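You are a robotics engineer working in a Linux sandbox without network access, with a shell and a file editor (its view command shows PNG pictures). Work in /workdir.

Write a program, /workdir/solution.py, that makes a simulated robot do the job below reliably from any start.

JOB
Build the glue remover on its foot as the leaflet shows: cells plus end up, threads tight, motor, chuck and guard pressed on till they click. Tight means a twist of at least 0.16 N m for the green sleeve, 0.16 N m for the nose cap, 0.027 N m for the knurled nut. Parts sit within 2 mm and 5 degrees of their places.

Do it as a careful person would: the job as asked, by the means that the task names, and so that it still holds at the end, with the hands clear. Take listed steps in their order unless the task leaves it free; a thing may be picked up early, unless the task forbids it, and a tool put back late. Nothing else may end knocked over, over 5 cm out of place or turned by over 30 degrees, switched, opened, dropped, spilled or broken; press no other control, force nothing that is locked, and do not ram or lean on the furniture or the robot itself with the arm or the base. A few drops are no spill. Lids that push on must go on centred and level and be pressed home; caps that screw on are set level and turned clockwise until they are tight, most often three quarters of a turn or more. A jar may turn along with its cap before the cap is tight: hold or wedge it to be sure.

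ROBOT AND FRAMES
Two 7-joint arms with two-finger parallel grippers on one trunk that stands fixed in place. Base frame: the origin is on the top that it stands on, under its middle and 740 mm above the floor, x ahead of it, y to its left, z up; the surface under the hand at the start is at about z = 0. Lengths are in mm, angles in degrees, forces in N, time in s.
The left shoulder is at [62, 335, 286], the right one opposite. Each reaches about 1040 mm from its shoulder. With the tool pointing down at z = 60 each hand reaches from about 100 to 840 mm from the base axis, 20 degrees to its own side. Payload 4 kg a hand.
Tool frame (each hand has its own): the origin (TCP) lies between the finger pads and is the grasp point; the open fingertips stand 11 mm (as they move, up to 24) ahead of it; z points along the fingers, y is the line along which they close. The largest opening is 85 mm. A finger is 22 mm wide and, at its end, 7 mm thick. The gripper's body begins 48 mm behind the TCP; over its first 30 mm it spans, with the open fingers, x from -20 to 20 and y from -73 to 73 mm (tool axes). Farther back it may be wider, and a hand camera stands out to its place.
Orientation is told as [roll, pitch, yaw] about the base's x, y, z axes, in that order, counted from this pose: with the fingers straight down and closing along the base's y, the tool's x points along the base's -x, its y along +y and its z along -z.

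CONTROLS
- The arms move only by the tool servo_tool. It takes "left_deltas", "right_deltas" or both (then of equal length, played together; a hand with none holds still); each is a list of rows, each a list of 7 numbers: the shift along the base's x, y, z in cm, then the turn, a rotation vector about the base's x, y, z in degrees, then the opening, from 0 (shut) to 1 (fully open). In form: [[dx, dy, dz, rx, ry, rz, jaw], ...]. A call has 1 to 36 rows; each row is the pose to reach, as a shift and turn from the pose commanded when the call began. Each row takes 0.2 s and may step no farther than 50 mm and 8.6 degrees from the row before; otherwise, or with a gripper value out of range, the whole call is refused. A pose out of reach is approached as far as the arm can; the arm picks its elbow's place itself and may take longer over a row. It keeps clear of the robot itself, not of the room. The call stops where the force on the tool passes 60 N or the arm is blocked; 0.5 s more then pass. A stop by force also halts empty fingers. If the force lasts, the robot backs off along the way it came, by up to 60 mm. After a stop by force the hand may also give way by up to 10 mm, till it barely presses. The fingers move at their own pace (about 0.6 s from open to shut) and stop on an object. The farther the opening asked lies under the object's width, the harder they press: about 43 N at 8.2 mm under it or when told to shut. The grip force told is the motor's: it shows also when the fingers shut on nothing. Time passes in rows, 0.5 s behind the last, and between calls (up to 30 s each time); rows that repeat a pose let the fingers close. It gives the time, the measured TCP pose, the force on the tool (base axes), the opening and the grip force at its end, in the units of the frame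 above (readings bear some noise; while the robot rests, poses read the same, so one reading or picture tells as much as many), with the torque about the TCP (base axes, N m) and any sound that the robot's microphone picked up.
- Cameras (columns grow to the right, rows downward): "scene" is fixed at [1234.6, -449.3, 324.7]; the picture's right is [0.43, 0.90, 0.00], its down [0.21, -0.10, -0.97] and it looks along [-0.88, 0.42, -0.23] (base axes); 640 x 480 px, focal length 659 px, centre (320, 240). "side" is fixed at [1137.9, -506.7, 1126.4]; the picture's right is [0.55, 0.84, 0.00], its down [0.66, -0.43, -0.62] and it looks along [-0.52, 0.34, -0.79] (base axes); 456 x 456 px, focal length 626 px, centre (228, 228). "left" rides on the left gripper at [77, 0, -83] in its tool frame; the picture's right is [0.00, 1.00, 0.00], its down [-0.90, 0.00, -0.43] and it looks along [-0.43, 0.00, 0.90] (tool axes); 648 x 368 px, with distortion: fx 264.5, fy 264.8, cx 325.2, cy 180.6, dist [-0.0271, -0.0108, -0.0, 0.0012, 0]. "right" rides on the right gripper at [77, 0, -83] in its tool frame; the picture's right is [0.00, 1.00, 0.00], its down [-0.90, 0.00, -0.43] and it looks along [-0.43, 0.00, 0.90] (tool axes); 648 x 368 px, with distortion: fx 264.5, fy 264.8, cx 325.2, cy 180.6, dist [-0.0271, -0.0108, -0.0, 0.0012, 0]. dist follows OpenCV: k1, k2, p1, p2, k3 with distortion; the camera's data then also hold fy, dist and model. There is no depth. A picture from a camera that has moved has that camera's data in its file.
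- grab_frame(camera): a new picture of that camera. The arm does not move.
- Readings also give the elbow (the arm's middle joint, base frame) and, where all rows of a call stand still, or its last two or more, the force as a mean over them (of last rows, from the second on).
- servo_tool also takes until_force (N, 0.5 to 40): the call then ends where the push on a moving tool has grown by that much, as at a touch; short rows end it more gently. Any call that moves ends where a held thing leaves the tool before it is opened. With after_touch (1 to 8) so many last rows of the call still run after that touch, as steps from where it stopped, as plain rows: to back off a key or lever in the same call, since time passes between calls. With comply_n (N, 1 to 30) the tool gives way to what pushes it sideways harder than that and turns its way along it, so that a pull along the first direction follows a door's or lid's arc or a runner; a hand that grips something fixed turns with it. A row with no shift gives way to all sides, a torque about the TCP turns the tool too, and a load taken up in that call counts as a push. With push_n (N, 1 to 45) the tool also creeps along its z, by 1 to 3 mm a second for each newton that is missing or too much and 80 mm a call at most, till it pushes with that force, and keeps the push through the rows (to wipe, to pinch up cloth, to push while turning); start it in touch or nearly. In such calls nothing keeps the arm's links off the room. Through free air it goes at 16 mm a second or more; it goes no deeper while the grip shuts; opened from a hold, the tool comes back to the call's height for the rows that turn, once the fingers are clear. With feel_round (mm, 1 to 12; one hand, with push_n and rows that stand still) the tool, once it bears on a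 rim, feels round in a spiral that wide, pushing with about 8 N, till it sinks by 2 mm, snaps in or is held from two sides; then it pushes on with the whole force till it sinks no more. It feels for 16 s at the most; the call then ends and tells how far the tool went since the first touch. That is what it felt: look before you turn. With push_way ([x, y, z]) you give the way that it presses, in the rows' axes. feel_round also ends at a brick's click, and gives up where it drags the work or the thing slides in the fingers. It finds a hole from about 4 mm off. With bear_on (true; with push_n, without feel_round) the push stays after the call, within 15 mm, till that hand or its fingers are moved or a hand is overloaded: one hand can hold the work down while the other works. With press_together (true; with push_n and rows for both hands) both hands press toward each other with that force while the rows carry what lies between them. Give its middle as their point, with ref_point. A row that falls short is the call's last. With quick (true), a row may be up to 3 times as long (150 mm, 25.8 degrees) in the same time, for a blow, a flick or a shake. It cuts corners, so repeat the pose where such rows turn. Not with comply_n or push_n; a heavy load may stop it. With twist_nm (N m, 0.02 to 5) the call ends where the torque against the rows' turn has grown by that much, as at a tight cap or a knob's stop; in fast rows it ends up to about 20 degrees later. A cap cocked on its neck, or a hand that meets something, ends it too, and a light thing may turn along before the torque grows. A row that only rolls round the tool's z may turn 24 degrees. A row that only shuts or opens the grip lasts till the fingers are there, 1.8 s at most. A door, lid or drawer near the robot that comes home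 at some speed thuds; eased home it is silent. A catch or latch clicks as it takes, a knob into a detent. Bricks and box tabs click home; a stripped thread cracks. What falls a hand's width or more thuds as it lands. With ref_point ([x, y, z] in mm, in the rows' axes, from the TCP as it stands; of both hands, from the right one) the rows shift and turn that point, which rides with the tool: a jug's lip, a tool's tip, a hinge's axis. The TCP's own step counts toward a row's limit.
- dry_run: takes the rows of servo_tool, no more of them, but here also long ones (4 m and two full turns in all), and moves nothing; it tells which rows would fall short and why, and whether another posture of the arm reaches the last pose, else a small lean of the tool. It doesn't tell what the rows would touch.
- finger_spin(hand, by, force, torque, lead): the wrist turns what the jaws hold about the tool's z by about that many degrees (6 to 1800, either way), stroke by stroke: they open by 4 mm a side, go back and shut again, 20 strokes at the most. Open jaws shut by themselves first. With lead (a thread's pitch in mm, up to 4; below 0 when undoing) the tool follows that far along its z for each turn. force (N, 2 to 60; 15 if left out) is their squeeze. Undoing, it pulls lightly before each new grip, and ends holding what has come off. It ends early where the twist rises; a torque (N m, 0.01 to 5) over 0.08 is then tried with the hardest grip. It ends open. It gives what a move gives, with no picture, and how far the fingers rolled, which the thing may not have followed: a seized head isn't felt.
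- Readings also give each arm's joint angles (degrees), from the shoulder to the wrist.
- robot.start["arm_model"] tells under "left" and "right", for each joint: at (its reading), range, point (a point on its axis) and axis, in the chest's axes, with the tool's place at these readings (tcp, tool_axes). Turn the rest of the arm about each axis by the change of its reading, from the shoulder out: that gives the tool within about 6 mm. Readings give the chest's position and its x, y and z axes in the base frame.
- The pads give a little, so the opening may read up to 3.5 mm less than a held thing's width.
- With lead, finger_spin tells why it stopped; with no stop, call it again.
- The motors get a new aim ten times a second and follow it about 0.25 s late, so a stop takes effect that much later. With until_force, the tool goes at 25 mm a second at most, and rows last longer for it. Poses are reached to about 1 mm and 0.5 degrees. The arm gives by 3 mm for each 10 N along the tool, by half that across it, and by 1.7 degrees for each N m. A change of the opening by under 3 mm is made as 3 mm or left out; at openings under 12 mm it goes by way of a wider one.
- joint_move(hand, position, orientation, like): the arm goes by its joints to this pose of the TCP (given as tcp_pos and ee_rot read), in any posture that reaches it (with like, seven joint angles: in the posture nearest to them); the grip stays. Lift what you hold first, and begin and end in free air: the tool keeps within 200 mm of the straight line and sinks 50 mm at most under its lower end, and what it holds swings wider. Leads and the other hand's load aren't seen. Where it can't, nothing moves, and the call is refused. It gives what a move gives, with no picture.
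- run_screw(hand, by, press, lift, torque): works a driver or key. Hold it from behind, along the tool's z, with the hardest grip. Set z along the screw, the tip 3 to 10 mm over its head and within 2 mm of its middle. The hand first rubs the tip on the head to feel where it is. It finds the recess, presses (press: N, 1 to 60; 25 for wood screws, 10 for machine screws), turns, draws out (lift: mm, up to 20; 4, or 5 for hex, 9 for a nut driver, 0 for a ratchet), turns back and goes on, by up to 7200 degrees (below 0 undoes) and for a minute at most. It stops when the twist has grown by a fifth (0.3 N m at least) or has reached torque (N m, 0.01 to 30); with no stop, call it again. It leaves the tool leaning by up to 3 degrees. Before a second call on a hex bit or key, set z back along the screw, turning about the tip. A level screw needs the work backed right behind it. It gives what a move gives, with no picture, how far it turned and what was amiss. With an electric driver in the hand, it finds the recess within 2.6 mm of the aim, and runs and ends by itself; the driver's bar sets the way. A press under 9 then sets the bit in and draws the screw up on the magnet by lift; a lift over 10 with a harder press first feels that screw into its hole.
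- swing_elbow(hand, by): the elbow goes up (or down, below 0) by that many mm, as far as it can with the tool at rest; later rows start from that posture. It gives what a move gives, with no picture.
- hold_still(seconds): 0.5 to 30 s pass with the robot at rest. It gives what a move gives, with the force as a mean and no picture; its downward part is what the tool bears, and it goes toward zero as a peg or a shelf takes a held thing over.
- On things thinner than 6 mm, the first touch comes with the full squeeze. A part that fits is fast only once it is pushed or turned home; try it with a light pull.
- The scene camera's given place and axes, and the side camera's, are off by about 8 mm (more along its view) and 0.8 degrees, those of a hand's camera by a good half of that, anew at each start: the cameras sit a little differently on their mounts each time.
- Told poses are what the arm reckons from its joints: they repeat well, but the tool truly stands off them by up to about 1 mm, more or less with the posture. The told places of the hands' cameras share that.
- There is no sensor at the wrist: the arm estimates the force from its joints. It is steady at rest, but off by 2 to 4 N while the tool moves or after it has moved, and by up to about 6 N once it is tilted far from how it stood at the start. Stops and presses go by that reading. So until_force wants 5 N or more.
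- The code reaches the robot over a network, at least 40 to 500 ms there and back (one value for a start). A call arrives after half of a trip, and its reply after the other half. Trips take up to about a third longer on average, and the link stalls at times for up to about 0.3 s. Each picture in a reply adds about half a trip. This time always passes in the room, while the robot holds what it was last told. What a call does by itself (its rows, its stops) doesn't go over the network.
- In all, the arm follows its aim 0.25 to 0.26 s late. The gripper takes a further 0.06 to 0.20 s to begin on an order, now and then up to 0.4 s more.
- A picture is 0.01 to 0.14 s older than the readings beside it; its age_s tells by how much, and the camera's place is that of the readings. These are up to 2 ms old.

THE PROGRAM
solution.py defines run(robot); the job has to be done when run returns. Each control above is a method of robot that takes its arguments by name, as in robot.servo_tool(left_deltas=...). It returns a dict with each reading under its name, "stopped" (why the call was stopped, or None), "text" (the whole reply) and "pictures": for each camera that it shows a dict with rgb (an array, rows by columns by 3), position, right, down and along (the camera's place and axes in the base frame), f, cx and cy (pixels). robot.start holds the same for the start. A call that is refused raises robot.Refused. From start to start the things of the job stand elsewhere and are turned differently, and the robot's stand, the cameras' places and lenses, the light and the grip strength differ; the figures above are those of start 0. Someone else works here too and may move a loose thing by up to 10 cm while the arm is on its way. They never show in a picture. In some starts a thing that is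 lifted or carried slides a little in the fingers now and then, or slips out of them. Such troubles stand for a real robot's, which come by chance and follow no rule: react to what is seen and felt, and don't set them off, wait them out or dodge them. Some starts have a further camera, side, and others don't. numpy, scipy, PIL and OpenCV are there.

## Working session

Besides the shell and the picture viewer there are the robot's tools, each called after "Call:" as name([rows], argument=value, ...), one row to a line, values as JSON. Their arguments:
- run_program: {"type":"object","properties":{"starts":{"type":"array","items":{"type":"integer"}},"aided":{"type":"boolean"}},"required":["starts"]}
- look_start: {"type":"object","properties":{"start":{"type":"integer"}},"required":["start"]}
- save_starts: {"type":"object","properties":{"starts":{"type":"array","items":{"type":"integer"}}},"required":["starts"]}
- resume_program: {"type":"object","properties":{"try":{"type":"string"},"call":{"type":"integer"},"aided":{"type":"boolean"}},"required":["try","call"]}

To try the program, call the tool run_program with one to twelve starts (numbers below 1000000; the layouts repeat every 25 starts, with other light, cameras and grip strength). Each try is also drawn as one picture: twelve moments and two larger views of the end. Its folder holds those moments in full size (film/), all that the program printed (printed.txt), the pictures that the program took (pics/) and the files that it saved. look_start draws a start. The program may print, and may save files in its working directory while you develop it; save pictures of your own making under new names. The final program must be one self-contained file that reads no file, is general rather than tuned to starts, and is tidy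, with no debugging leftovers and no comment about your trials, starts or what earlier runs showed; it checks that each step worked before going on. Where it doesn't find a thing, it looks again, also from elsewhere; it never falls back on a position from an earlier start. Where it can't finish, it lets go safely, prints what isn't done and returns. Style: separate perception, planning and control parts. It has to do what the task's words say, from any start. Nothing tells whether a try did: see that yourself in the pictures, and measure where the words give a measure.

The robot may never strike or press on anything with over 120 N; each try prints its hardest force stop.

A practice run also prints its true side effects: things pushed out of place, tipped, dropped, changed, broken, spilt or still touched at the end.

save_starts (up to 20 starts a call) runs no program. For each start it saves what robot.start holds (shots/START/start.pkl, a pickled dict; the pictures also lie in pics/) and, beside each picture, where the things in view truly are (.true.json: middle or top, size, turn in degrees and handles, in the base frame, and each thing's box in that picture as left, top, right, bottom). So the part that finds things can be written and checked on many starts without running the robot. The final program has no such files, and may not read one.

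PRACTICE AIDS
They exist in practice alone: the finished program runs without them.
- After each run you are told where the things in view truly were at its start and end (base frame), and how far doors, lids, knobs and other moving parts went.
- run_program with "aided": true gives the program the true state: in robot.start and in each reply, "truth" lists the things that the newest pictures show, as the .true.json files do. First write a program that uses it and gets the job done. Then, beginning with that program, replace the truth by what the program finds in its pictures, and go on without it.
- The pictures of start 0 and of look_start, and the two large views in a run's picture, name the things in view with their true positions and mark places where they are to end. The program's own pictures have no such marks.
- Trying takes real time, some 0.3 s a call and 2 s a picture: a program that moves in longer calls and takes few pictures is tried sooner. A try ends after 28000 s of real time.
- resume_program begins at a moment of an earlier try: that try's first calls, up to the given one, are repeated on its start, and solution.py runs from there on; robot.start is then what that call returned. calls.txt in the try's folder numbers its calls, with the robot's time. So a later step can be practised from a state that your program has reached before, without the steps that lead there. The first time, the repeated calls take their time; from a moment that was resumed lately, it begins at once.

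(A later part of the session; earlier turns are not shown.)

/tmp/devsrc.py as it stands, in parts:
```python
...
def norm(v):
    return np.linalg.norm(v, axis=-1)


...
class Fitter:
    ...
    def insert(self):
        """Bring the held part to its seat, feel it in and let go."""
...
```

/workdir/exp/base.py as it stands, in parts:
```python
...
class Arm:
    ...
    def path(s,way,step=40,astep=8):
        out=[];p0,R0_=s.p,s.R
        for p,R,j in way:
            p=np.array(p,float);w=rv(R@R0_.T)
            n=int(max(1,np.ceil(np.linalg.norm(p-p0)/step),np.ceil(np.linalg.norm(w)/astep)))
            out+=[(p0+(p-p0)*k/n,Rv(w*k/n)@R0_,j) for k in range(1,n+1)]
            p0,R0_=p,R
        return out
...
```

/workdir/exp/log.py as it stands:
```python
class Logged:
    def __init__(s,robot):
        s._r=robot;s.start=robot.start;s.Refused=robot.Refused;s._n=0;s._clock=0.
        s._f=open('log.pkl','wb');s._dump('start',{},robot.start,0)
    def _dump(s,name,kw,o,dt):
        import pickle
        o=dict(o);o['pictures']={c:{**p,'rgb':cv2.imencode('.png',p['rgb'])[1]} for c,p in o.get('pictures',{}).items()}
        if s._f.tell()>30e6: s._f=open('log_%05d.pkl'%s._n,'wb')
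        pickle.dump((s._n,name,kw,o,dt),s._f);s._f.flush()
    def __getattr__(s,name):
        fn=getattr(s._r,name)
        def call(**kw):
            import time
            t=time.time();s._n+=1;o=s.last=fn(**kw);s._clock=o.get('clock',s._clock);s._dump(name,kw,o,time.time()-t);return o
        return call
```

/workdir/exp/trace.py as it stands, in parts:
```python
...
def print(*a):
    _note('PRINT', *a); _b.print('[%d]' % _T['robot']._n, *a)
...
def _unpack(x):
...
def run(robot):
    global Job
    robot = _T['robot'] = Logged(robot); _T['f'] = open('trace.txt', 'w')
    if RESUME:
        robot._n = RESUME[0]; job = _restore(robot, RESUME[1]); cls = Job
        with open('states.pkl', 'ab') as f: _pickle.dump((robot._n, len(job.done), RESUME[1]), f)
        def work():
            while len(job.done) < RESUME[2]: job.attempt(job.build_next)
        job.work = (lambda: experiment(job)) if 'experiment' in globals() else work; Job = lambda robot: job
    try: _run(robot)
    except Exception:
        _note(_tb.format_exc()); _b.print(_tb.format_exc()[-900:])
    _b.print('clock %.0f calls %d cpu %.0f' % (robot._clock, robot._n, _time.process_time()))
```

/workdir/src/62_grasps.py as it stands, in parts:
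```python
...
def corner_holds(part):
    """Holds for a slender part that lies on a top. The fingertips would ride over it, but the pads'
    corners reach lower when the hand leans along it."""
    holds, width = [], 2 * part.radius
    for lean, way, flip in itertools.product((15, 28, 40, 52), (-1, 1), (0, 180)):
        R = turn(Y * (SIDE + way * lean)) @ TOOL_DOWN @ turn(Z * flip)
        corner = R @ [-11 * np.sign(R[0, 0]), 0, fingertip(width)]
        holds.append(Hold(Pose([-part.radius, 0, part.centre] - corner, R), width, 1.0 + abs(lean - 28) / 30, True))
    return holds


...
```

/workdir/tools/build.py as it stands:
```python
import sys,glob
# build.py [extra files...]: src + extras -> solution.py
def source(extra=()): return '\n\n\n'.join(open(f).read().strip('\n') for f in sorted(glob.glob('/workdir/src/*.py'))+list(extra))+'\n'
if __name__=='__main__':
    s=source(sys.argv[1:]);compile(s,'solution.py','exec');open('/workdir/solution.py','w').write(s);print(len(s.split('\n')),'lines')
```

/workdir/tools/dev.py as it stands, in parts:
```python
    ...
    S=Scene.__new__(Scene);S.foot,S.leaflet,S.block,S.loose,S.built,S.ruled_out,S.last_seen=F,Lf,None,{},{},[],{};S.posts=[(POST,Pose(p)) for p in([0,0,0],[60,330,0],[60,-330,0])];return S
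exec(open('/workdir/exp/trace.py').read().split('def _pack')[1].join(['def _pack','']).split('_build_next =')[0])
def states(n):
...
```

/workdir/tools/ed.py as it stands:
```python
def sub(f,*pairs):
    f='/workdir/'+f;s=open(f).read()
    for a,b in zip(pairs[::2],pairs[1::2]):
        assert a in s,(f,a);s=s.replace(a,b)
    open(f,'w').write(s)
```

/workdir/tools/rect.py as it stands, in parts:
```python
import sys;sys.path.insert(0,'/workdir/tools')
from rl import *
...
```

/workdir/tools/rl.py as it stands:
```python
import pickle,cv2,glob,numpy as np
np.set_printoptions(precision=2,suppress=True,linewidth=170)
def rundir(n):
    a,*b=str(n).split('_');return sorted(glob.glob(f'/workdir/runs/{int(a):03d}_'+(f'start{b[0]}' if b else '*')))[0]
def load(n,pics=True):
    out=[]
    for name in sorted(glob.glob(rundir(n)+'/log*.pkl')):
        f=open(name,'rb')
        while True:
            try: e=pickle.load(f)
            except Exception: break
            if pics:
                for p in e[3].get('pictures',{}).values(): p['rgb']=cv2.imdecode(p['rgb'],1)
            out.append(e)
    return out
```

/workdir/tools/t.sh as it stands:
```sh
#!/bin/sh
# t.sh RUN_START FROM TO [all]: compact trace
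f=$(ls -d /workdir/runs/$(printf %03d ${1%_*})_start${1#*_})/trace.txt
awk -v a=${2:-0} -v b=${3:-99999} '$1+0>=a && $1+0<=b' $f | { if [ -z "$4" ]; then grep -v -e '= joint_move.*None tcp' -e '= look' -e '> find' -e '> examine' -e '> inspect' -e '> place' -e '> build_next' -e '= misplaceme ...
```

```bash
cd /workdir && tools/t.sh 42_27 713 850 | cut -c1-250 | head -120
```

```text
 713 0 ===== steel rod
 713 0 > review()
 714 1997 = play([3],85.00) tcp(608.6,26.7,58.7) F[0.5,0.8,0.3] w85.2 
 721 2018 = search(steel rod,[2],(643.8,14.1,1.8)/ax[-0.941,0.338,0.0]/y160.3,0.33) -> 0.51 (644.6,15.3,1.8)/ax[-0.937,0.35,0.0]/y158.2 
 721 2018 = identify(steel rod,[2],(644.6,15.3,1.8)/ax[-0.937,0.35,0.0]/y158.2) -> (0.51,(644.6,15.2,1.8)/ax[-0.937,0.351,0.0]/y159.6,1.00) [1.8s]
 721 2018 < examine -> True (644.6,15.2,1.8)/ax[-0.937,0.351,0.0]/y159.6 [3.7s]
 721 2018 = plan_toward_seat(steel rod,[2],0.60,False) False [4.0s]
 721 2018 > take(steel rod,Carry(5.52 right w3.0 open[7.0,17.0] grasp(-24.7,0.0,29.4)/ax[0.966,-0.0,0.259]/y-0.0 goal(669.9,-72.7,17.8)/ax[0.078,0.997,0.0]/y175.5 above[27,72,0,25,-11,94,-48] over[19,56,1,56,-1
 724 2034 = play([3],7.00) tcp(616.9,25.5,86.6) F[0.7,0.9,1.1] w7.8 
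 725 2037 = play([8],uf=9) tcp(617.0,25.8,47.6) F[0.7,0.2,0.5] w7.8 
 727 2039 = play([1]) tcp(616.8,25.1,44.2) F[1.5,0.8,0.0] w7.8 
 728 2041 = play([5],uf=7) tcp(617.0,25.3,31.0) F[1.4,-0.2,0.4] w7.8 
 729 2044 = play([17],uf=5) -> TOUCH10 tcp(617.4,25.4,26.1) F[1.6,-1.3,2.3] w7.8 
 730 2046 = play([3],0) -> stopped in row 3 (right hand): the held thing left the tool; the commanded pose is now the measured one tcp(618.1,25.9,28.1) F[1.2,-0.5,3.6] w0.0 
 731 2047 = play([3],7.00) tcp(618.0,25.9,28.2) F[0.8,-0.7,1.0] w8.1 
 731 2047 PRINT Setback: the fingers shut to 0.0 mm on the steel rod
 731 2047 > recover()
 732 2049 = play([3]) tcp(618.0,25.5,63.2) F[0.1,-0.3,0.0] w8.1 
 732 2049 ===== steel rod
 732 2049 > review()
 733 2051 = play([3],85.00) tcp(617.7,25.3,62.7) F[0.7,-0.7,0.6] w85.2 
 740 2072 = search(steel rod,[2],(644.6,15.2,1.8)/ax[-0.937,0.351,0.0]/y159.6,0.33) -> 0.49 (643.0,10.8,1.8)/ax[-0.91,0.416,0.0]/y155.5 
 740 2072 = identify(steel rod,[2],(643.0,10.8,1.8)/ax[-0.91,0.416,0.0]/y155.5) -> (0.49,(643.0,10.8,1.8)/ax[-0.91,0.416,0.0]/y155.6,1.00) [1.8s]
 740 2072 < examine -> True (643.0,10.8,1.8)/ax[-0.91,0.416,0.0]/y155.6 [3.7s]
 740 2072 = plan_toward_seat(steel rod,[2],2.10,False) False [3.4s]
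 740 2072 > make_room(steel rod)
 740 2072 > slide_block([-0.0,-20.0,0.0],[14])
 740 2072 = plan_stand([14],60,[2],40) -> (1,[26.31,63.64,-0.01,40.82,0.02,75.53,-30.78]) 
 743 2086 = play([3],76.00) tcp(670.2,-26.7,85.4) F[1.0,0.9,1.4] w76.0 
 744 2089 = play([12],uf=9) tcp(670.6,-26.3,24.7) F[1.9,0.7,1.2] w76.0 
 745 2091 = play([3],0) tcp(670.6,-26.2,25.2) F[1.6,-0.6,0.8] w56.1 
 746 2094 = play([10],uf=12) tcp(670.6,-46.6,25.4) F[-0.1,1.3,1.9] w56.1 
 747 2096 = play([3],76.00) tcp(670.5,-46.7,25.4) F[0.7,0.5,1.8] w76.0 
 748 2098 = play([5]) tcp(670.3,-45.9,65.1) F[1.0,-0.5,0.6] w76.0 
 748 2098 < slide_block -> True 
 755 2119 = search(steel rod,[2],(643.0,10.8,1.8)/ax[-0.91,0.416,0.0]/y155.6,0.33) -> 0.53 (643.7,12.2,1.8)/ax[-0.924,0.384,0.0]/y157.1 
 755 2119 = identify(steel rod,[2],(643.7,12.2,1.8)/ax[-0.924,0.384,0.0]/y157.1) -> (0.53,(643.7,12.2,1.8)/ax[-0.924,0.383,0.0]/y-22.7,1.00) [1.8s]
 755 2119 < examine -> True (643.7,12.2,1.8)/ax[-0.924,0.383,0.0]/y-22.7 [3.6s]
 755 2119 = plan_toward_seat(steel rod,[2],2.10,False) False [4.9s]
 755 2119 > take(steel rod,Carry(2.89 right w3.0 open[17.0,17.0] grasp(25.0,0.0,26.6)/ax[-0.883,-0.0,-0.469]/y-180.0 goal(673.2,-44.0,17.8)/ax[-0.079,-0.997,0.0]/y-4.5 above[43,52,-2,73,37,49,90] over[11,54,1,6
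 758 2135 = play([3],17.00) tcp(619.3,22.0,87.4) F[1.6,-0.8,0.3] w17.1 
 759 2137 = play([8],uf=9) tcp(619.5,21.9,48.7) F[1.3,0.3,0.2] w17.1 
 761 2140 = play([7],uf=7) tcp(619.3,22.1,30.9) F[-1.8,0.3,-0.7] w17.1 
 762 2143 = play([17],uf=5) -> TOUCH10 tcp(619.2,22.4,26.3) F[0.0,-0.4,1.5] w17.1 
 763 2145 = play([3],0) tcp(619.2,22.4,26.3) F[-0.1,-0.1,0.9] w2.8 
 764 2145 = fit_gripped(steel rod,(643.6,11.8,1.3)/ax[-0.922,0.386,0.0]/y-112.3,[3]) -> (-11.3,-0.7,35.1)/ax[0.883,-0.004,-0.47]/y179.9 
 765 2148 = play([5]) tcp(619.5,22.1,34.4) F[0.6,1.0,0.2] w2.8 
 766 2150 = play([5]) tcp(619.0,21.6,87.1) F[0.8,-0.5,-2.0] w2.8 
 766 2150 < take held (-11.3,-0.7,35.1)/ax[0.883,-0.004,-0.47]/y179.9 planned (-11.8,0.0,34.6)/ax[0.883,0.0,-0.469]/y-180.0 
 766 2150 > set_down((673.2,-44.0,17.8)/ax[-0.079,-0.997,0.0]/y-4.5,[11.32,53.66,1.38,66.75,-34.2,56.79,-86.71],17.00)
 770 2163 = fit_held(steel rod,(-11.3,-0.7,35.1)/ax[0.883,-0.004,-0.47]/y179.9) -> (-11.3,-0.7,35.1)/ax[0.883,-0.004,-0.47]/y179.9 
 771 2167 = play([11],uf=9) tcp(670.3,-70.2,48.1) F[-0.9,1.7,1.9] w2.8 
 772 2170 = play([13],uf=5) -> TOUCH11 tcp(670.4,-69.9,42.4) F[-1.8,1.4,2.9] w2.8 
 773 2172 = play([3],17.00) tcp(670.5,-69.9,42.4) F[-1.4,1.6,2.3] w16.7 
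 774 2174 = play([6]) tcp(670.4,-70.0,72.4) F[-2.4,0.4,0.9] w16.7 
 775 2176 = play([3],85.00) tcp(670.1,-70.0,72.1) F[-2.2,0.5,0.9] w85.2 
 780 2192 = search(steel rod,[2],(673.3,-43.8,17.8)/ax[-0.079,-0.997,0.0]/y-4.5,0.33) -> 0.52 (669.7,-93.7,17.8)/ax[0.063,0.998,-0.0]/y-92.8 
 780 2192 = identify(steel rod,[2],(669.7,-93.7,17.8)/ax[0.063,0.998,-0.0]/y-92.8) -> (0.52,(672.9,-43.7,17.8)/ax[-0.063,-0.998,0.0]/y86.3,1.00) [1.9s]
 780 2192 < examine -> True (672.9,-43.7,17.8)/ax[-0.063,-0.998,0.0]/y86.3 [3.9s]
 780 2192 = plan_toward_seat(steel rod,[2],0.60,False) True 
 780 2192 > take(steel rod,Carry(3.09 right w3.0 open[17.0,17.0] grasp(15.6,0.0,55.1)/ax[-0.829,-0.0,-0.559]/y-180.0 goal(499.9,-34.9,124.3)/up/y150.2 above[6,55,1,70,-43,57,-75] over[64,38,-1,98,63,69,-132]))
 783 2212 = play([3],17.00) tcp(669.6,-98.5,93.8) F[-1.1,3.3,1.5] w16.7 
 784 2215 = play([8],uf=9) tcp(669.1,-98.8,54.8) F[-1.2,1.1,2.0] w16.7 
 786 2218 = play([8],uf=7) tcp(668.7,-98.5,33.3) F[-1.8,0.8,2.3] w16.7 
 787 2220 = play([3],0) tcp(668.7,-98.5,33.3) F[-1.7,0.9,2.2] w2.8 
 788 2220 = fit_gripped(steel rod,(672.4,-43.7,17.8)/ax[-0.071,-0.997,0.0]/y175.4,[2]) -> (-36.7,-0.0,44.1)/ax[0.829,-0.0,-0.559]/y-180.0 
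 789 2223 = play([4]) tcp(668.7,-98.7,41.8) F[-1.2,1.3,1.2] w2.8 
 790 2225 = play([5]) tcp(668.2,-98.4,93.6) F[-2.3,1.7,1.6] w2.8 
 790 2225 < take held (-36.7,-0.0,44.1)/ax[0.829,-0.0,-0.559]/y-180.0 planned (-37.0,0.0,43.8)/ax[0.829,0.0,-0.559]/y-180.0 
 790 2225 > insert()
 794 2235 = play([2]) tcp(486.2,-27.7,215.5) F[1.8,0.3,0.1] w2.8 
 795 2235 = fit_held(steel rod,(-36.7,-0.0,44.1)/ax[0.829,-0.0,-0.559]/y-180.0) -> (-36.7,-0.0,44.1)/ax[0.829,-0.0,-0.559]/y-180.0 
 796 2238 = play([4],uf=9) tcp(485.9,-27.3,197.7) F[1.2,0.2,-0.5] w2.8 
 796 2238 > _feel_in((499.9,-34.9,124.3)/up/y150.2)
 797 2239 = play([2]) tcp(486.6,-26.4,197.8) F[0.9,0.2,-0.6] w2.8 
 798 2240 = play([2]) tcp(486.3,-26.8,197.9) F[1.4,-0.1,-0.5] w2.8 
 799 2242 = play([2]) tcp(486.3,-26.9,197.7) F[1.5,-0.1,-0.4] w2.8 
 800 2247 = play([22],uf=6) -> TOUCH22 tcp(485.7,-26.7,179.1) F[1.1,0.5,1.3] w2.8 
 801 2249 = play([6],push_n=7.60) tcp(486.4,-26.6,178.9) F[1.6,1.0,7.8] w2.8 
 801 2249 < _feel_in -> True 
 802 2252 = play([3],17.00) tcp(486.3,-26.5,179.0) F[1.9,0.8,0.3] w16.7 
 803 2254 = play([5]) tcp(485.6,-26.8,206.0) F[0.1,1.2,-0.2] w16.7 
 803 2254 > sits(steel rod,124,3.00)
 804 2256 = play([3],85.00) tcp(485.6,-26.8,205.5) F[0.2,1.0,-0.3] w85.2 
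 810 2270 = measure(steel rod,[2],[124.0,126.5,129.0,131.5,134.0]) -> (0.56,(499.7,-35.2,124.3)/ax[0.012,-0.0,1.0]/y0.2) 
 810 2270 < inspect -> True (0.1,0.3,124.0)/ax[0.012,-0.0,1.0]/y-0.0 
 810 2270 < sits -> True 
 810 2270 ===== knurled nut
 815 2292 = search(knurled nut,[2],(793.1,-147.8,7.4)/ax[0.938,0.346,0.0]/y15.6,0.33) -> 0.45 (797.2,-147.7,0.3)/up/y0.2 
 815 2292 = identify(knurled nut,[2],(797.2,-147.7,0.3)/up/y0.2) -> (0.45,(797.2,-147.7,0.3)/up/y90.7,0.19) [2.4s]
 815 2292 < examine -> True (797.2,-147.7,0.3)/up/y90.7 [3.8s]
 815 2292 = plan_toward_seat(knurled nut,[2],0.60,True) True 
 815 2292 > take(knurled nut,Carry(3.18 right w14.1 open[28.1,28.1] grasp(-2.8,4.9,27.3)/ax[0.287,-0.497,-0.819]/y-60.0 goal(500.3,-35.2,132.3)/up/y150.2 above[12,54,6,75,-43,24,57] over[16,28,3,97,-44,55,103])
 818 2305 = play([3],28.10) tcp(792.6,-150.9,88.1) F[-1.7,0.7,0.0] w28.5 
 819 2307 = play([8],uf=9) tcp(792.7,-150.9,50.0) F[0.1,1.7,1.8] w28.5 
 821 2311 = play([8],uf=7) tcp(792.8,-149.4,27.6) F[-1.0,2.2,0.4] w28.5 
 822 2312 = play([3],0) tcp(792.7,-149.4,27.5) F[-1.0,2.3,0.4] w13.6 
 823 2312 = fit_gripped(knurled nut,(797.6,-146.7,0.3)/up/y90.7,[1]) -> (-10.4,-0.6,26.0)/ax[0.572,-0.0,-0.82]/y-64.9 
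 824 2315 = play([4]) tcp(792.7,-149.6,35.7) F[-0.3,0.4,0.7] w13.6 
 825 2317 = play([5]) tcp(792.7,-149.6,88.0) F[-2.1,1.1,0.8] w13.6 
 825 2317 < take held (-10.4,-0.6,26.0)/ax[0.572,-0.0,-0.82]/y-64.9 planned (-11.0,0.0,25.6)/ax[0.574,0.0,-0.819]/y-64.7 
 825 2317 > insert()
 828 2323 = play([2]) tcp(501.1,-41.6,223.5) F[-1.2,2.2,1.8] w13.6 
 829 2323 = fit_held(knurled nut,(-10.4,-0.6,26.0)/ax[0.572,-0.0,-0.82]/y-64.9) -> (-10.4,-0.6,26.0)/ax[0.572,-0.0,-0.82]/y-64.9 
 830 2326 = play([4],uf=9) tcp(501.7,-41.7,205.2) F[-0.4,1.4,1.9] w13.6 
 830 2326 > _feel_in((500.9,-35.8,131.9)/up/y150.2)
 831 2327 = play([2]) tcp(501.3,-42.3,205.7) F[-0.8,0.6,2.3] w13.6 
 832 2333 = play([26],uf=6) -> TOUCH24 tcp(501.6,-41.8,165.4) F[-1.8,1.1,3.7] w13.6 
 833 2335 = play([6],push_n=10.30) tcp(501.6,-41.7,165.1) F[-1.8,1.4,9.3] w13.6 
 834 2352 = play([6],push_n=11.30,feel_round=2.50) -> stopped in row 6 (right hand): it sank and bears again,or is held from two sides; the commanded pose is now the measured one tcp(500.8,-41.3,159.2) F[-2.5,1
 834 2352 < _feel_in -> True 
 835 2354 = play([3],28.10) tcp(500.8,-41.3,159.2) F[-1.9,1.5,2.3] w28.8 
 836 2356 = play([5]) tcp(500.7,-41.4,188.7) F[-1.2,1.8,1.8] w28.8 
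 836 2356 > sits(knurled nut,132,3.20)
 837 2358 = play([3]) tcp(500.5,-41.1,224.0) F[-0.7,1.1,1.2] w28.8 
 838 2360 = play([3],85.00) tcp(500.3,-40.9,223.9) F[-0.7,1.1,1.2] w85.2 
 844 2373 = measure(knurled nut,[2],[130.0,132.5,135.0]) -> (0.53,(500.1,-34.7,133.2)/ax[-0.008,-0.01,1.0]/y0.2) 
 844 2373 < inspect -> True (0.6,0.8,132.9)/ax[-0.008,-0.01,1.0]/y-0.0 [2.5s]
 844 2373 < sits -> True [2.5s]
 844 2373 > screw(knurled nut)
```

```bash
cd /workdir && cat > tools/bm.py <<'E'
# bm.py RUN:CALL[:UNTIL] ... : dev build that can be resumed at any of these saved states (picked by the tools' places)
import sys,pickle,os;sys.path.insert(0,'/workdir/tools')
from rl import rundir
def states(n):
    f=open(rundir(n)+'/states.pkl','rb');S=[]
    while True:
        try:S.append(pickle.load(f))
        except EOFError:return S
R=[]
for a in sys.argv[1:]:
    a=a.split(':');S=states(a[0])
    if len(a)==1: print(a[0],[(n,k) for n,k,s in S]);continue
    n,k,s=[e for e in S if e[0]<=int(a[1])][-1];R.append((n,s,int(a[2]) if len(a)>2 else 12));print(os.path.basename(rundir(a[0])),'call',n,'part',k)
if R:
    open('/tmp/resume.py','w').write('RESUMES=%r\n'%(R,));os.system('python3 tools/build.py /tmp/resume.py exp/log.py exp/trace.py '+os.environ.get('EXP',''))
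E
python3 - <<'E'
import sys;sys.path.insert(0,'/workdir/tools')
from ed import sub
sub('/workdir/exp/trace.py',"    global Job\n","""    global Job, RESUME
    if 'RESUMES' in globals():
        RESUME = min(RESUMES, key=lambda r: sum(norm(a['pose'].p - robot.start[h + '_tcp_pos']) for h, a in _unpack(r[1])['arms'].items()))
""")
sub('/workdir/src/62_grasps.py',"for lean, way, flip in itertools.product((15, 28, 40, 52), (-1, 1), (0, 180)):","for (lean, cost), way, flip in itertools.product(((28, 1.0), (40, 1.3), (52, 1.8), (17, 2.4)), (-1, 1), (0, 180)):","width, 1.0 + abs(lean - 28) / 30, True","width, cost, True")
E
python3 tools/bm.py 39_22 39_24 39_29 39_30 39_31 39_32; for r in 22 24 29 30 31 32; do echo == $r; grep -E 'CHAOS|PRINT' runs/039_start$r/trace.txt | cut -c1-150 | tail -14 | head -9; done
```

```text
39_22 [(25, 0), (42, 0), (109, 0), (158, 0), (201, 1), (253, 2), (286, 3), (308, 3), (352, 4), (387, 5), (447, 6), (503, 7), (520, 7), (582, 8), (601, 8), (657, 9), (676, 9), (704, 9), (720, 9), (737, 9), (753, 9), (770, 9), (786, 9), (803, 9), (820, 9)]
39_24 [(48, 0), (69, 0), (110, 1), (129, 1), (178, 2), (197, 2), (235, 3), (260, 3), (297, 4), (337, 4), (419, 4), (501, 4), (588, 4), (676, 4), (762, 4), (842, 4), (928, 4), (1010, 4)]
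39_29 [(54, 0), (85, 1), (122, 2), (141, 2), (248, 3), (281, 4), (316, 5), (375, 6), (433, 7), (449, 7), (498, 8), (515, 8), (535, 8), (550, 8), (605, 9), (623, 9), (658, 9), (676, 9), (698, 9), (716, 9), (743, 9), (756, 9), (763, 9), (784, 9)]
39_30 [(44, 0), (62, 0), (84, 0), (114, 0), (169, 1), (201, 2), (236, 3), (288, 3), (317, 3), (354, 4), (372, 4), (442, 5), (497, 6), (514, 6), (576, 7), (628, 8), (692, 9), (710, 9), (719, 9), (725, 9), (731, 9), (737, 9), (743, 9), (749, 9), (755, 9), (761, 9)]
39_31 [(79, 0), (98, 0), (178, 1), (212, 2), (231, 2), (317, 2), (359, 3), (392, 4), (422, 5), (442, 5), (508, 6), (585, 7), (602, 7), (668, 8), (715, 8), (826, 9), (856, 9), (863, 9), (869, 9), (885, 9), (918, 9), (929, 9), (935, 9), (958, 9), (983, 9)]
39_32 [(43, 0), (77, 1), (94, 1), (143, 2), (178, 3), (212, 4), (229, 4), (383, 5), (438, 6), (492, 7), (501, 7), (551, 8), (596, 8), (616, 8), (635, 8), (644, 8), (650, 8), (663, 8), (679, 8), (695, 8), (704, 8)]
== 22
 674   1773     CHAOS steel rod over (-0.1, 0.4, 163.4)/ax[-0.001, -0.0, 1.0]/y30.2
 676   1776 PRINT Setback: the steel rod slipped out of the fingers
 702   1833     CHAOS steel rod route (72.6, 39.0, 173.9)/ax[-0.179, 0.196, 0.964]/y71.2
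 704   1836 PRINT Setback: the steel rod slipped out of the fingers
 719   1868 PRINT Setback: the fingers shut to 0.0 mm on the steel rod
 736   1906 PRINT Setback: the fingers shut to 0.0 mm on the steel rod
 752   1934 PRINT Setback: the fingers shut to 0.0 mm on the steel rod
 769   1976 PRINT Setback: the fingers shut to 0.0 mm on the steel rod
 785   2010 PRINT Setback: the fingers shut to 0.0 mm on the steel rod
== 24
 260    572 PRINT Setback: the round board slipped out of the fingers
 337    721 PRINT Setback: the left camera could not be checked against the foot
 419    877 PRINT Setback: the left camera could not be checked against the foot
 501   1032 PRINT Setback: the left camera could not be checked against the foot
 588   1191 PRINT Setback: the left camera could not be checked against the foot
 676   1353 PRINT Setback: the left camera could not be checked against the foot
 762   1515 PRINT Setback: the left camera could not be checked against the foot
 842   1674 PRINT Setback: the left camera could not be checked against the foot
 928   1836 PRINT Setback: the left camera could not be checked against the foot
== 29
 550   1361 PRINT Setback: the brass chuck is no longer where it was
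 621   1513     CHAOS steel rod route (104.1, -48.8, 135.3)/ax[-0.002, 0.027, 1.0]/y18.9
 623   1516 PRINT Setback: the steel rod slipped out of the fingers
 657   1612 PRINT Setback: the fingers shut to 0.0 mm on the steel rod
 675   1668 PRINT Setback: the fingers shut to 0.0 mm on the steel rod
 698   1730 PRINT Setback: there is no way to take hold of the steel rod
 715   1782 PRINT Setback: the fingers shut to 0.0 mm on the steel rod
 743   1859 PRINT Setback: there is no way to take hold of the steel rod
 756   1907 PRINT Setback: there is no way to take hold of the steel rod
== 30
 514   1273 PRINT Setback: the green sleeve slipped out of the fingers
 708   1923     CHAOS steel rod lift (304.2, 36.5, 63.0)/ax[-0.003, -0.003, 1.0]/y-5.0
 710   1926 PRINT Setback: the steel rod slipped out of the fingers
 719   1956 PRINT Setback: there is no way to take hold of the steel rod
 725   1979 PRINT Setback: there is no way to take hold of the steel rod
 731   2002 PRINT Setback: there is no way to take hold of the steel rod
 737   2024 PRINT Setback: there is no way to take hold of the steel rod
 743   2047 PRINT Setback: there is no way to take hold of the steel rod
 749   2072 PRINT Setback: there is no way to take hold of the steel rod
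== 31
 713   1705     CHAOS brass chuck over (1.0, 0.7, 147.9)/ax[-0.005, 0.001, 1.0]/y-0.1
 715   1709 PRINT Setback: the brass chuck slipped out of the fingers
 856   2009 PRINT Setback: there is no way to take hold of the steel rod
 863   2027 PRINT Setback: there is no way to take hold of the steel rod
 869   2045 PRINT Setback: there is no way to take hold of the steel rod
 884   2079 PRINT Setback: the steel rod is no longer where it was
 918   2173 PRINT Setback: there is no way to take hold of the steel rod
 929   2203 PRINT Setback: there is no way to take hold of the steel rod
 935   2217 PRINT Setback: there is no way to take hold of the steel rod
== 32
 500   1238 PRINT Setback: the nose cap is no longer where it was
 594   1552     CHAOS brass chuck lift (294.0, -127.3, 66.6)/ax[-0.972, 0.235, -0.001]/y-63.5
 596   1555 PRINT Setback: the brass chuck slipped out of the fingers
 615   1600 PRINT Setback: the fingers met something above the brass chuck
 634   1643 PRINT Setback: the fingers met something above the brass chuck
 644   1664 PRINT Setback: there is no way to take hold of the brass chuck
 650   1685 PRINT Setback: there is no way to take hold of the brass chuck
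 662   1727 PRINT Setback: the fingers met something above the brass chuck
 678   1767 PRINT Setback: the fingers met something above the brass chuckTraceback (most recent call last):
  File "<stdin>", line 3, in <module>
  File "/workdir/tools/ed.py", line 2, in sub
    f='/workdir/'+f;s=open(f).read()
                      ~~~~^^^
FileNotFoundError: [Errno 2] No such file or directory: '/workdir//workdir/exp/trace.py'
```

```bash
cd /workdir && python3 - <<'E'
import sys;sys.path.insert(0,'/workdir/tools')
from ed import sub
sub('exp/trace.py',"    global Job\n","""    global Job, RESUME
    if 'RESUMES' in globals():
        RESUME = min(RESUMES, key=lambda r: sum(norm(a['pose'].p - robot.start[h + '_tcp_pos']) for h, a in _unpack(r[1])['arms'].items()))
""")
sub('src/62_grasps.py',"for lean, way, flip in itertools.product((15, 28, 40, 52), (-1, 1), (0, 180)):","for (lean, cost), way, flip in itertools.product(((28, 1.0), (40, 1.3), (52, 1.8), (17, 2.4)), (-1, 1), (0, 180)):","width, 1.0 + abs(lean - 28) / 30, True","width, cost, True")
E
python3 tools/bm.py 39_22:704:10 39_24:297:5 39_29:623:10 39_30:710:10 39_31:826:10 39_32:596:9
```

```text
2816 lines
039_start22 call 704 part 9
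039_start24 call 297 part 4
039_start29 call 623 part 9
039_start30 call 710 part 9
039_start31 call 826 part 9
039_start32 call 596 part 8
```

Call:
resume_program(try="039_start29", call=623, aided=true)

```text
start 29: the program ran to its end; ended at 1790 s after 113 calls; force stops 0; side effects: none; picture: runs/043_start29/film.png
truly, at the start (base frame, mm): purple cell middle [341.0, 93.0, 18.0], turned -68.0 degrees; purple cell middle [372.0, -203.0, 18.0], turned 77.0 degrees; contact bridge middle [514.0, 45.0, 8.0], turned 102.0 degrees; round board middle [514.0, -177.0, 27.0], turned 17.0 degrees; motor cup middle [423.0, 80.0, 8.0], turned -99.0 degrees; steel rod middle [667.0, -129.0, 28.0], turned 17.0 degrees; silver motor middle [371.0, -38.0, 14.0], turned -48.0 degrees; green sleeve middle [242.0, 27.0, 23.0], turned -69.0 degrees; nose cap middle [364.0, -136.0, 10.0], turned -105.0 degrees; brass chuck middle [569.0, -27.0, 6.0], turned 6.0 degrees; knurled nut middle [741.0, -9.0, 6.0], turned -138.0 degrees; rod guard middle [792.0, -9.0, 10.0], turned -23.0 degrees; leaflet middle [510.0, 265.0, 133.0], turned 6.0 degrees; parts block middle [586.0, -155.0, 13.0], turned 17.0 degrees
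truly, at the end (base frame, mm): purple cell middle [490.0, -35.0, 36.0], turned -80.0 degrees; purple cell middle [509.0, -35.0, 36.0], turned 125.0 degrees; contact bridge middle [500.0, -35.0, 57.0], turned 2.0 degrees; round board middle [500.0, -35.0, 59.0], turned 3.0 degrees; motor cup middle [500.0, -35.0, 66.0], turned -176.0 degrees; steel rod middle [500.0, -35.0, 149.0], turned 85.0 degrees; silver motor middle [500.0, -35.0, 95.0], turned 153.0 degrees; green sleeve middle [500.0, -35.0, 61.0], turned 180.0 degrees; nose cap middle [500.0, -35.0, 104.0], turned -88.0 degrees; brass chuck middle [500.0, -35.0, 126.0], turned 99.0 degrees; knurled nut middle [741.0, -9.0, 6.0], turned -138.0 degrees; rod guard middle [792.0, -9.0, 10.0], turned -23.0 degrees
[736] Not built: knurled nut, rod guard
clock 1790 calls 736 cpu 49
```

Call:
resume_program(try="039_start30", call=710, aided=true)

```text
start 30: the program ran to its end; ended at 2135 s after 89 calls; force stops 0; side effects: none; picture: runs/044_start30/film.png
truly, at the start (base frame, mm): purple cell middle [597.0, -86.0, 18.0], turned 113.0 degrees; purple cell middle [253.0, -35.0, 18.0], turned -62.0 degrees; contact bridge middle [401.0, -84.0, 8.0], turned 103.0 degrees; round board middle [646.0, 16.0, 27.0], turned -5.0 degrees; motor cup middle [662.0, 99.0, 8.0], turned -9.0 degrees; steel rod middle [805.0, 3.0, 28.0], turned -5.0 degrees; silver motor middle [485.0, -98.0, 14.0], turned 20.0 degrees; green sleeve middle [274.0, 85.0, 23.0], turned -174.0 degrees; nose cap middle [721.0, -184.0, 10.0], turned 21.0 degrees; brass chuck middle [533.0, 79.0, 6.0], turned -11.0 degrees; knurled nut middle [683.0, 82.0, 6.0], turned 61.0 degrees; rod guard middle [821.0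, -183.0, 10.0], turned 101.0 degrees; leaflet middle [421.0, 254.0, 133.0], turned -3.0 degrees; parts block middle [721.0, 9.0, 13.0], turned -5.0 degrees
truly, at the end (base frame, mm): purple cell middle [510.0, -35.0, 36.0], turned 124.0 degrees; purple cell middle [491.0, -35.0, 36.0], turned 34.0 degrees; contact bridge middle [501.0, -35.0, 57.0], turned 180.0 degrees; round board middle [501.0, -35.0, 59.0], turned 0.0 degrees; motor cup middle [501.0, -35.0, 66.0], turned -1.0 degrees; steel rod middle [500.0, -36.0, 149.0], turned 36.0 degrees; silver motor middle [501.0, -35.0, 95.0], turned -154.0 degrees; green sleeve middle [500.0, -35.0, 61.0], turned -136.0 degrees; nose cap middle [500.0, -35.0, 104.0], turned 27.0 degrees; brass chuck middle [501.0, -35.0, 126.0], turned -61.0 degrees; knurled nut middle [683.0, 82.0, 6.0], turned 62.0 degrees; rod guard middle [821.0, -183.0, 10.0], turned 101.0 degrees
[734] Setback: the steel rod slipped out of the fingers
[799] Not built: knurled nut, rod guard
clock 2135 calls 799 cpu 22
```

Call:
resume_program(try="039_start31", call=826, aided=true)

```text
start 31: the program ran to its end; ended at 3791 s after 695 calls; force stops 0; side effects: none; picture: runs/045_start31/film.png
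truly, at the start (base frame, mm): purple cell middle [389.0, -147.0, 18.0], turned 77.0 degrees; purple cell middle [230.0, -132.0, 18.0], turned -7.0 degrees; contact bridge middle [448.0, 133.0, 8.0], turned -47.0 degrees; round board middle [635.0, -73.0, 27.0], turned -27.0 degrees; motor cup middle [459.0, -156.0, 8.0], turned -58.0 degrees; steel rod middle [778.0, -145.0, 28.0], turned -27.0 degrees; silver motor middle [290.0, -73.0, 14.0], turned 48.0 degrees; green sleeve middle [231.0, -253.0, 23.0], turned -176.0 degrees; nose cap middle [555.0, 30.0, 10.0], turned 91.0 degrees; brass chuck middle [751.0, -84.0, 6.0], turned 15.0 degrees; knurled nut middle [496.0, -184.0, 6.0], turned 168.0 degrees; rod guard middle [480.0, 39.0, 10.0], turned -150.0 degrees; leaflet middle [590.0, 315.0, 133.0], turned 3.0 degrees; parts block middle [702.0, -107.0, 13.0], turned -27.0 degrees
truly, at the end (base frame, mm): purple cell middle [491.0, -35.0, 36.0], turned -157.0 degrees; purple cell middle [510.0, -35.0, 36.0], turned -56.0 degrees; contact bridge middle [500.0, -35.0, 57.0], turned 180.0 degrees; round board middle [501.0, -34.0, 59.0], turned 0.0 degrees; motor cup middle [501.0, -35.0, 66.0], turned 0.0 degrees; steel rod middle [611.0, 9.0, 1.0], turned -69.0 degrees; silver motor middle [501.0, -35.0, 95.0], turned -22.0 degrees; green sleeve middle [500.0, -35.0, 61.0], turned -171.0 degrees; nose cap middle [500.0, -35.0, 104.0], turned -155.0 degrees; brass chuck middle [594.0, -166.0, 6.0], turned -125.0 degrees; knurled nut middle [496.0, -184.0, 6.0], turned 168.0 degrees; rod guard middle [399.0, 108.0, 10.0], turned -121.0 degrees
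[723] Setback: the steel rod is no longer where it was
[1062] Setback: the steel rod is nowhere to be seen
[1141] Setback: the steel rod doesn't sit right
[1200] Setback: the fingers shut to 0.0 mm on the steel rod
[1216] Setback: the fingers shut to 0.0 mm on the steel rod
[1231] Setback: the steel rod is no longer where it was
[1247] Setback: the fingers shut to 0.0 mm on the steel rod
[1262] Setback: the steel rod is no longer where it was
[1289] Setback: the fingers shut to 0.0 mm on the steel rod
[1305] Setback: the fingers shut to 0.0 mm on the steel rod
[1337] Setback: the fingers shut to 0.0 mm on the steel rod
[1354] Setback: the fingers shut to 0.0 mm on the steel rod
[1369] Setback: the steel rod is no longer where it was
[1386] Setback: the fingers shut to 0.0 mm on the steel rod
[1401] Setback: the fingers shut to 0.0 mm on the steel rod
[1402] Giving up: too many setbacks
[1405] Not built: steel rod, knurled nut, rod guard
clock 3791 calls 1405 cpu 419
```

Call:
resume_program(try="039_start32", call=596, aided=true)

```text
start 32: the program ran to its end; ended at 5001 s after 1387 calls; force stops 0; side effects: none; picture: runs/046_start32/film.png
truly, at the start (base frame, mm): purple cell middle [410.0, -62.0, 18.0], turned 116.0 degrees; purple cell middle [456.0, 177.0, 18.0], turned 45.0 degrees; contact bridge middle [257.0, 26.0, 8.0], turned 144.0 degrees; round board middle [221.0, -57.0, 27.0], turned -87.0 degrees; motor cup middle [394.0, 338.0, 8.0], turned 23.0 degrees; steel rod middle [229.0, -216.0, 28.0], turned -87.0 degrees; silver motor middle [321.0, 153.0, 14.0], turned -14.0 degrees; green sleeve middle [258.0, 235.0, 23.0], turned -83.0 degrees; nose cap middle [304.0, -279.0, 10.0], turned -175.0 degrees; brass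 chuck middle [190.0, -232.0, 6.0], turned 77.0 degrees; knurled nut middle [381.0, -252.0, 6.0], turned -179.0 degrees; rod guard middle [365.0, 43.0, 10.0], turned -177.0 degrees; leaflet middle [620.0, 147.0, 133.0], turned -85.0 degrees; parts block middle [224.0, -132.0, 13.0], turned -87.0 degrees
truly, at the end (base frame, mm): 
[667] Setback: the brass chuck doesn't sit right
[772] Setback: the brass chuck is nowhere to be seen
[880] Setback: the brass chuck is nowhere to be seen
[994] Setback: the brass chuck is nowhere to be seen
[1101] Setback: the brass chuck is nowhere to be seen
[1207] Setback: the brass chuck is nowhere to be seen
[1315] Setback: the brass chuck is nowhere to be seen
[1423] Setback: the brass chuck is nowhere to be seen
[1539] Setback: the brass chuck is nowhere to be seen
[1613] Setback: the brass chuck is nowhere to be seen
[1686] Setback: the brass chuck is nowhere to be seen
[1760] Setback: the brass chuck is nowhere to be seen
[1833] Setback: the brass chuck is nowhere to be seen
[1907] Setback: the brass chuck is nowhere to be seen
[1980] Setback: the brass chuck is nowhere to be seen
[1980] Giving up: too many setbacks
[1983] Not built: brass chuck, steel rod, knurled nut, rod guard
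clock 5001 calls 1983 cpu 628
```

Call:
resume_program(try="039_start24", call=297, aided=true)

```text
start 24: the program ran to its end; ended at 941 s after 126 calls; force stops 1, the hardest at 60 N; side effects: none; picture: runs/047_start24/film.png
truly, at the start (base frame, mm): purple cell middle [270.0, 244.0, 18.0], turned 96.0 degrees; purple cell middle [475.0, 361.0, 18.0], turned -138.0 degrees; contact bridge middle [443.0, 135.0, 8.0], turned -76.0 degrees; round board middle [252.0, 16.0, 27.0], turned -92.0 degrees; motor cup middle [455.0, 530.0, 8.0], turned 21.0 degrees; steel rod middle [246.0, -144.0, 28.0], turned -92.0 degrees; silver motor middle [207.0, 100.0, 14.0], turned 116.0 degrees; green sleeve middle [249.0, 354.0, 23.0], turned -132.0 degrees; nose cap middle [411.0, 251.0, 10.0], turned 170.0 degrees; brass chuck middle [233.0, -204.0, 6.0], turned -146.0 degrees; knurled nut middle [267.0, 94.0, 6.0], turned -160.0 degrees; rod guard middle [397.0, -190.0, 10.0], turned 139.0 degrees; leaflet middle [613.0, 234.0, 133.0], turned -88.0 degrees; parts block middle [248.0, -59.0, 13.0], turned -92.0 degrees
truly, at the end (base frame, mm): purple cell middle [315.0, 140.0, 36.0], turned -149.0 degrees; purple cell middle [315.0, 160.0, 36.0], turned 153.0 degrees; contact bridge middle [315.0, 150.0, 57.0], turned -89.0 degrees; round board middle [316.0, 150.0, 59.0], turned -90.0 degrees; motor cup middle [315.0, 150.0, 66.0], turned -88.0 degrees; steel rod middle [245.0, -144.0, 28.0], turned -92.0 degrees; silver motor middle [207.0, 100.0, 14.0], turned 116.0 degrees; green sleeve middle [249.0, 354.0, 23.0], turned -132.0 degrees; nose cap middle [411.0, 251.0, 10.0], turned 170.0 degrees; brass chuck middle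 [233.0, -204.0, 6.0], turned -146.0 degrees; knurled nut middle [466.0, -277.0, 6.0], turned 116.0 degrees; rod guard middle [397.0, -190.0, 10.0], turned 139.0 degrees
[375] Setback: the motor cup doesn't go in
[423] Not built: motor, green sleeve, nose cap, brass chuck, steel rod, knurled nut, rod guard
clock 941 calls 423 cpu 31
```

Call:
resume_program(try="039_start22", call=704, aided=true)

```text
start 22: the program ran to its end; ended at 1986 s after 65 calls; force stops 0; side effects: none; picture: runs/048_start22/film.png
truly, at the start (base frame, mm): purple cell middle [687.0, 77.0, 18.0], turned 6.0 degrees; purple cell middle [940.0, -154.0, 18.0], turned 6.0 degrees; contact bridge middle [728.0, 183.0, 8.0], turned 133.0 degrees; round board middle [491.0, 77.0, 27.0], turned -159.0 degrees; motor cup middle [800.0, -69.0, 8.0], turned -121.0 degrees; steel rod middle [343.0, 17.0, 28.0], turned -159.0 degrees; silver motor middle [408.0, -70.0, 14.0], turned 60.0 degrees; green sleeve middle [631.0, 154.0, 23.0], turned -93.0 degrees; nose cap middle [343.0, 205.0, 10.0], turned -44.0 degrees; brass chuck middle [724.0, -70.0, 6.0], turned -170.0 degrees; knurled nut middle [453.0, 148.0, 6.0], turned -24.0 degrees; rod guard middle [627.0, -61.0, 10.0], turned 23.0 degrees; leaflet middle [570.0, -302.0, 133.0], turned -175.0 degrees; parts block middle [422.0, 49.0, 13.0], turned -159.0 degrees
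truly, at the end (base frame, mm): purple cell middle [610.0, 35.0, 36.0], turned -85.0 degrees; purple cell middle [590.0, 35.0, 36.0], turned 19.0 degrees; contact bridge middle [600.0, 35.0, 57.0], turned 179.0 degrees; round board middle [600.0, 35.0, 59.0], turned 179.0 degrees; motor cup middle [600.0, 35.0, 66.0], turned 179.0 degrees; steel rod middle [600.0, 35.0, 149.0], turned -7.0 degrees; silver motor middle [600.0, 35.0, 95.0], turned 150.0 degrees; green sleeve middle [600.0, 35.0, 61.0], turned 79.0 degrees; nose cap middle [600.0, 35.0, 104.0], turned 116.0 degrees; brass chuck middle [600.0, 35.0, 126.0], turned -37.0 degrees; knurled nut middle [453.0, 148.0, 6.0], turned -24.0 degrees; rod guard middle [632.0, -62.0, 10.0], turned 25.0 degrees
[769] Not built: knurled nut, rod guard
clock 1986 calls 769 cpu 16
```

```bash
cd /workdir && head -3 runs/045_start31/trace.txt | cut -c1-200; sed -n 826,828p runs/039_start31/calls.txt | cut -c1-200; tools/t.sh 46_32 596 700 | cut -c1-230 | grep -v 'search(' | head -90
```

```text
 710      0 ===== steel rod
 710      0 > build_next()
 710      0   > review()
826 1936.2 s joint_move
827 1936.2 s grab_frame
828 1939.2 s joint_move
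 596 0 ===== brass chuck
 596 0 > review()
 597 1470 = play([3],85.00) tcp(181.6,-200.8,195.2) F[0.1,0.2,0.1] w84.8 
 604 1481 = identify(brass chuck,[2],(163.2,-151.0,6.0)/ax[-0.986,0.165,0.0]/y168.3) -> (0.56,(163.2,-151.0,6.0)/ax[-0.986,0.166,0.0]/y170.7,0.27) 
 604 1481 < examine -> True (163.2,-151.0,6.0)/ax[-0.986,0.166,0.0]/y170.7 [3.5s]
 604 1481 = plan_toward_seat(brass chuck,[2],0.60,True) False [10.5s]
 604 1481 > take(brass chuck,Carry(2.36 left w11.5 open[25.5,25.5] grasp(-21.9,0.0,8.0)/ax[1.0,-0.0,-0.0]/y-0.0 goal(391.4,250.4,6.0)/ax[-0.5,-0.866,0.0]/y-30.0 above[79,39,0,95,0,46,111] over[14,25,0,124,0,31,
 606 1504 = play([3],25.50) tcp(155.1,-149.7,87.7) F[-0.6,0.2,0.4] w25.1 
 607 1506 = play([8],uf=9) tcp(155.2,-149.8,49.6) F[-0.3,-1.0,1.4] w25.1 
 609 1509 = play([8],uf=7) tcp(155.1,-149.0,27.9) F[-0.5,0.0,1.8] w25.1 
 610 1510 = play([3],0) tcp(154.8,-149.0,28.1) F[-0.7,-0.1,2.1] w11.2 
 611 1510 = fit_gripped(brass chuck,(162.5,-150.2,6.1)/ax[-0.985,0.17,-0.0]/y-10.6,[2]) -> (-8.0,-0.1,22.1)/ax[1.0,-0.0,0.005]/y155.0 
 612 1512 = play([4]) tcp(154.8,-148.3,35.7) F[-0.4,-0.6,-0.2] w11.2 
 613 1514 = play([5]) tcp(154.6,-148.8,87.9) F[0.0,-0.9,-0.2] w11.2 
 613 1514 < take held (-8.0,-0.1,22.1)/ax[1.0,-0.0,0.005]/y155.0 planned (-8.0,0.0,21.9)/ax[1.0,0.0,-0.0]/y-90.0 
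 613 1514 > set_down((391.4,250.4,6.0)/ax[-0.5,-0.866,0.0]/y-30.0,[14.49,24.95,-0.06,124.2,0.06,30.83,105.4],25.50)
 617 1519 = fit_held(brass chuck,(-8.0,-0.1,22.1)/ax[1.0,-0.0,0.005]/y155.0) -> (-8.0,-0.1,22.1)/ax[1.0,-0.0,0.005]/y155.0 
 618 1523 = play([11],uf=9) tcp(387.1,243.3,33.0) F[0.7,-0.3,-0.3] w11.2 
 619 1525 = play([13],uf=5) -> TOUCH8 tcp(387.0,243.3,28.0) F[-1.5,-0.3,0.7] w11.2 
 620 1526 = play([3],25.50) tcp(387.0,243.3,28.0) F[-1.2,-0.3,0.4] w25.7 
 621 1528 = play([6]) tcp(386.9,244.0,58.3) F[-0.4,-1.1,-0.3] w25.7 
 622 1530 = play([3],85.00) tcp(386.8,244.0,57.9) F[-0.4,-1.1,-0.3] w85.1 
 629 1542 = identify(brass chuck,[2],(391.9,250.5,6.0)/ax[-0.502,-0.865,0.0]/y-120.2) -> (0.60,(391.9,250.5,6.0)/ax[-0.501,-0.865,0.0]/y-120.1,0.28) 
 629 1542 < examine -> True (391.9,250.5,6.0)/ax[-0.501,-0.865,0.0]/y-120.1 [1.5s]
 629 1542 = plan_toward_seat(brass chuck,[2],0.60,False) True [2.0s]
 629 1542 > take(brass chuck,Carry(5.41 left w11.5 open[25.5,25.5] grasp(-21.5,0.0,14.0)/ax[1.0,-0.0,-0.0]/y-0.0 goal(315.8,50.1,115.3)/up/y-120.0 above[15,25,0,124,0,31,105] over[-28,74,-40,107,-38,67,149]))
 631 1554 = play([3],25.50) tcp(385.1,238.0,87.2) F[-0.9,0.0,-0.4] w26.1 
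 632 1556 = play([8],uf=9) tcp(384.6,238.6,49.6) F[-0.1,0.1,1.0] w26.1 
 634 1559 = play([8],uf=7) tcp(383.7,237.9,27.0) F[0.7,-0.3,1.1] w26.1 
 635 1560 = play([3],0) tcp(383.7,237.9,27.2) F[1.0,-0.2,1.0] w11.2 
 636 1560 = fit_gripped(brass chuck,(390.8,249.8,6.0)/ax[-0.506,-0.863,-0.0]/y59.3,[0]) -> (-14.1,-0.1,21.5)/ax[1.0,-0.0,0.001]/y-106.5 
 637 1562 = play([4]) tcp(383.7,238.2,35.8) F[0.7,0.8,-1.1] w11.2 
 638 1564 = play([5]) tcp(383.9,237.8,87.9) F[0.5,-0.7,-0.9] w11.2 
 638 1564 < take held (-14.1,-0.1,21.5)/ax[1.0,-0.0,0.001]/y-106.5 planned (-14.0,0.0,21.5)/ax[1.0,0.0,-0.0]/y-90.0 
 638 1564 > insert()
 642 1572 = play([2]) tcp(326.4,68.7,159.7) F[1.7,0.3,-1.7] w11.2 
 643 1572 = fit_held(brass chuck,(-14.1,-0.1,21.5)/ax[1.0,-0.0,0.001]/y-106.5) -> (-14.1,-0.1,21.5)/ax[1.0,-0.0,0.001]/y-106.5 
 644 1574 = play([4],uf=9) tcp(326.6,68.7,140.5) F[1.7,0.8,-0.8] w11.2 
 644 1574 > _feel_in((315.8,50.4,115.2)/up/y-120.0)
 645 1575 = play([2]) tcp(326.0,69.0,140.6) F[2.6,0.3,-1.4] w11.2 
 646 1576 = play([2]) tcp(326.0,69.1,140.7) F[2.6,0.2,-1.5] w11.2 
 647 1577 = play([2]) tcp(326.5,68.6,140.8) F[2.1,0.7,-2.1] w11.2 
 648 1581 = play([16],uf=6) tcp(327.2,69.0,125.9) F[2.7,-0.2,-2.8] w11.2 
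 649 1582 = play([6],push_n=5.90) tcp(326.8,69.5,111.0) F[4.5,2.0,9.0] w11.2 
 649 1582 < _feel_in -> True 
 650 1585 = play([3],25.50) tcp(326.7,69.6,111.1) F[3.0,0.4,-1.9] w25.7 
 651 1586 = play([5]) tcp(326.6,69.2,136.4) F[1.7,0.6,-2.8] w25.7 
 651 1586 > sits(brass chuck,115,4.70)
 652 1588 = play([3]) tcp(326.6,69.1,171.3) F[2.2,0.3,-1.8] w25.7 
 653 1590 = play([3],85.00) tcp(326.6,69.1,171.1) F[2.3,0.3,-2.0] w85.1 
 661 1606 = measure(brass chuck,[2],[114.0,116.5,119.0,121.5]) -> (0.00,(316.3,49.6,113.5)/ax[-0.004,0.003,1.0]/y-90.0) 
 664 1612 = measure(brass chuck,[3],[114.0,116.5,119.0,121.5,124.0,126.5]) -> (0.00,(315.6,50.6,130.7)/ax[0.004,-0.016,1.0]/y-90.0) 
 667 1619 = measure(brass chuck,[4],[114.0,116.5,119.0,121.5,124.0,126.5]) -> (0.01,(315.5,50.5,130.7)/ax[0.008,0.009,1.0]/y-90.0) 
 667 1619 < inspect -> False [4.1s]
 667 1619 < sits -> False [4.1s]
 667 1619 PRINT Setback: the brass chuck doesn't sit right
 667 1619 > recover()
 667 1619 ===== brass chuck
 667 1619 > review()
 667 1619 > verify(brass chuck)
 667 1619 > sits(brass chuck,115,4.70)
 672 1627 = measure(brass chuck,[2],[114.0,116.5,119.0,121.5]) -> (0.00,(315.7,50.5,114.7)/ax[-0.003,-0.005,1.0]/y-90.0) 
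 675 1633 = measure(brass chuck,[3],[114.0,116.5,119.0,121.5,124.0,126.5]) -> (0.00,(315.0,51.3,129.6)/ax[0.028,-0.039,0.999]/y-90.1) 
 678 1640 = measure(brass chuck,[4],[114.0,116.5,119.0,121.5,124.0,126.5]) -> (0.00,(315.2,51.5,129.6)/ax[0.015,-0.047,0.999]/y-90.1) 
 678 1640 < inspect -> False [3.7s]
 678 1640 < sits -> False [3.7s]
 678 1640 > take_off(brass chuck)
 688 1669 = identify(brass chuck,[2],(315.8,50.1,121.3)/up/y-90.0) -> (0.07,(316.0,67.0,122.1)/ax[0.019,0.137,-0.99]/y179.9,0.00) [3.3s]
 688 1669 = rule_out(brass chuck,(315.8,50.1,121.3)/up/y-90.0) 
 688 1669 < examine -> False None [5.4s]
```

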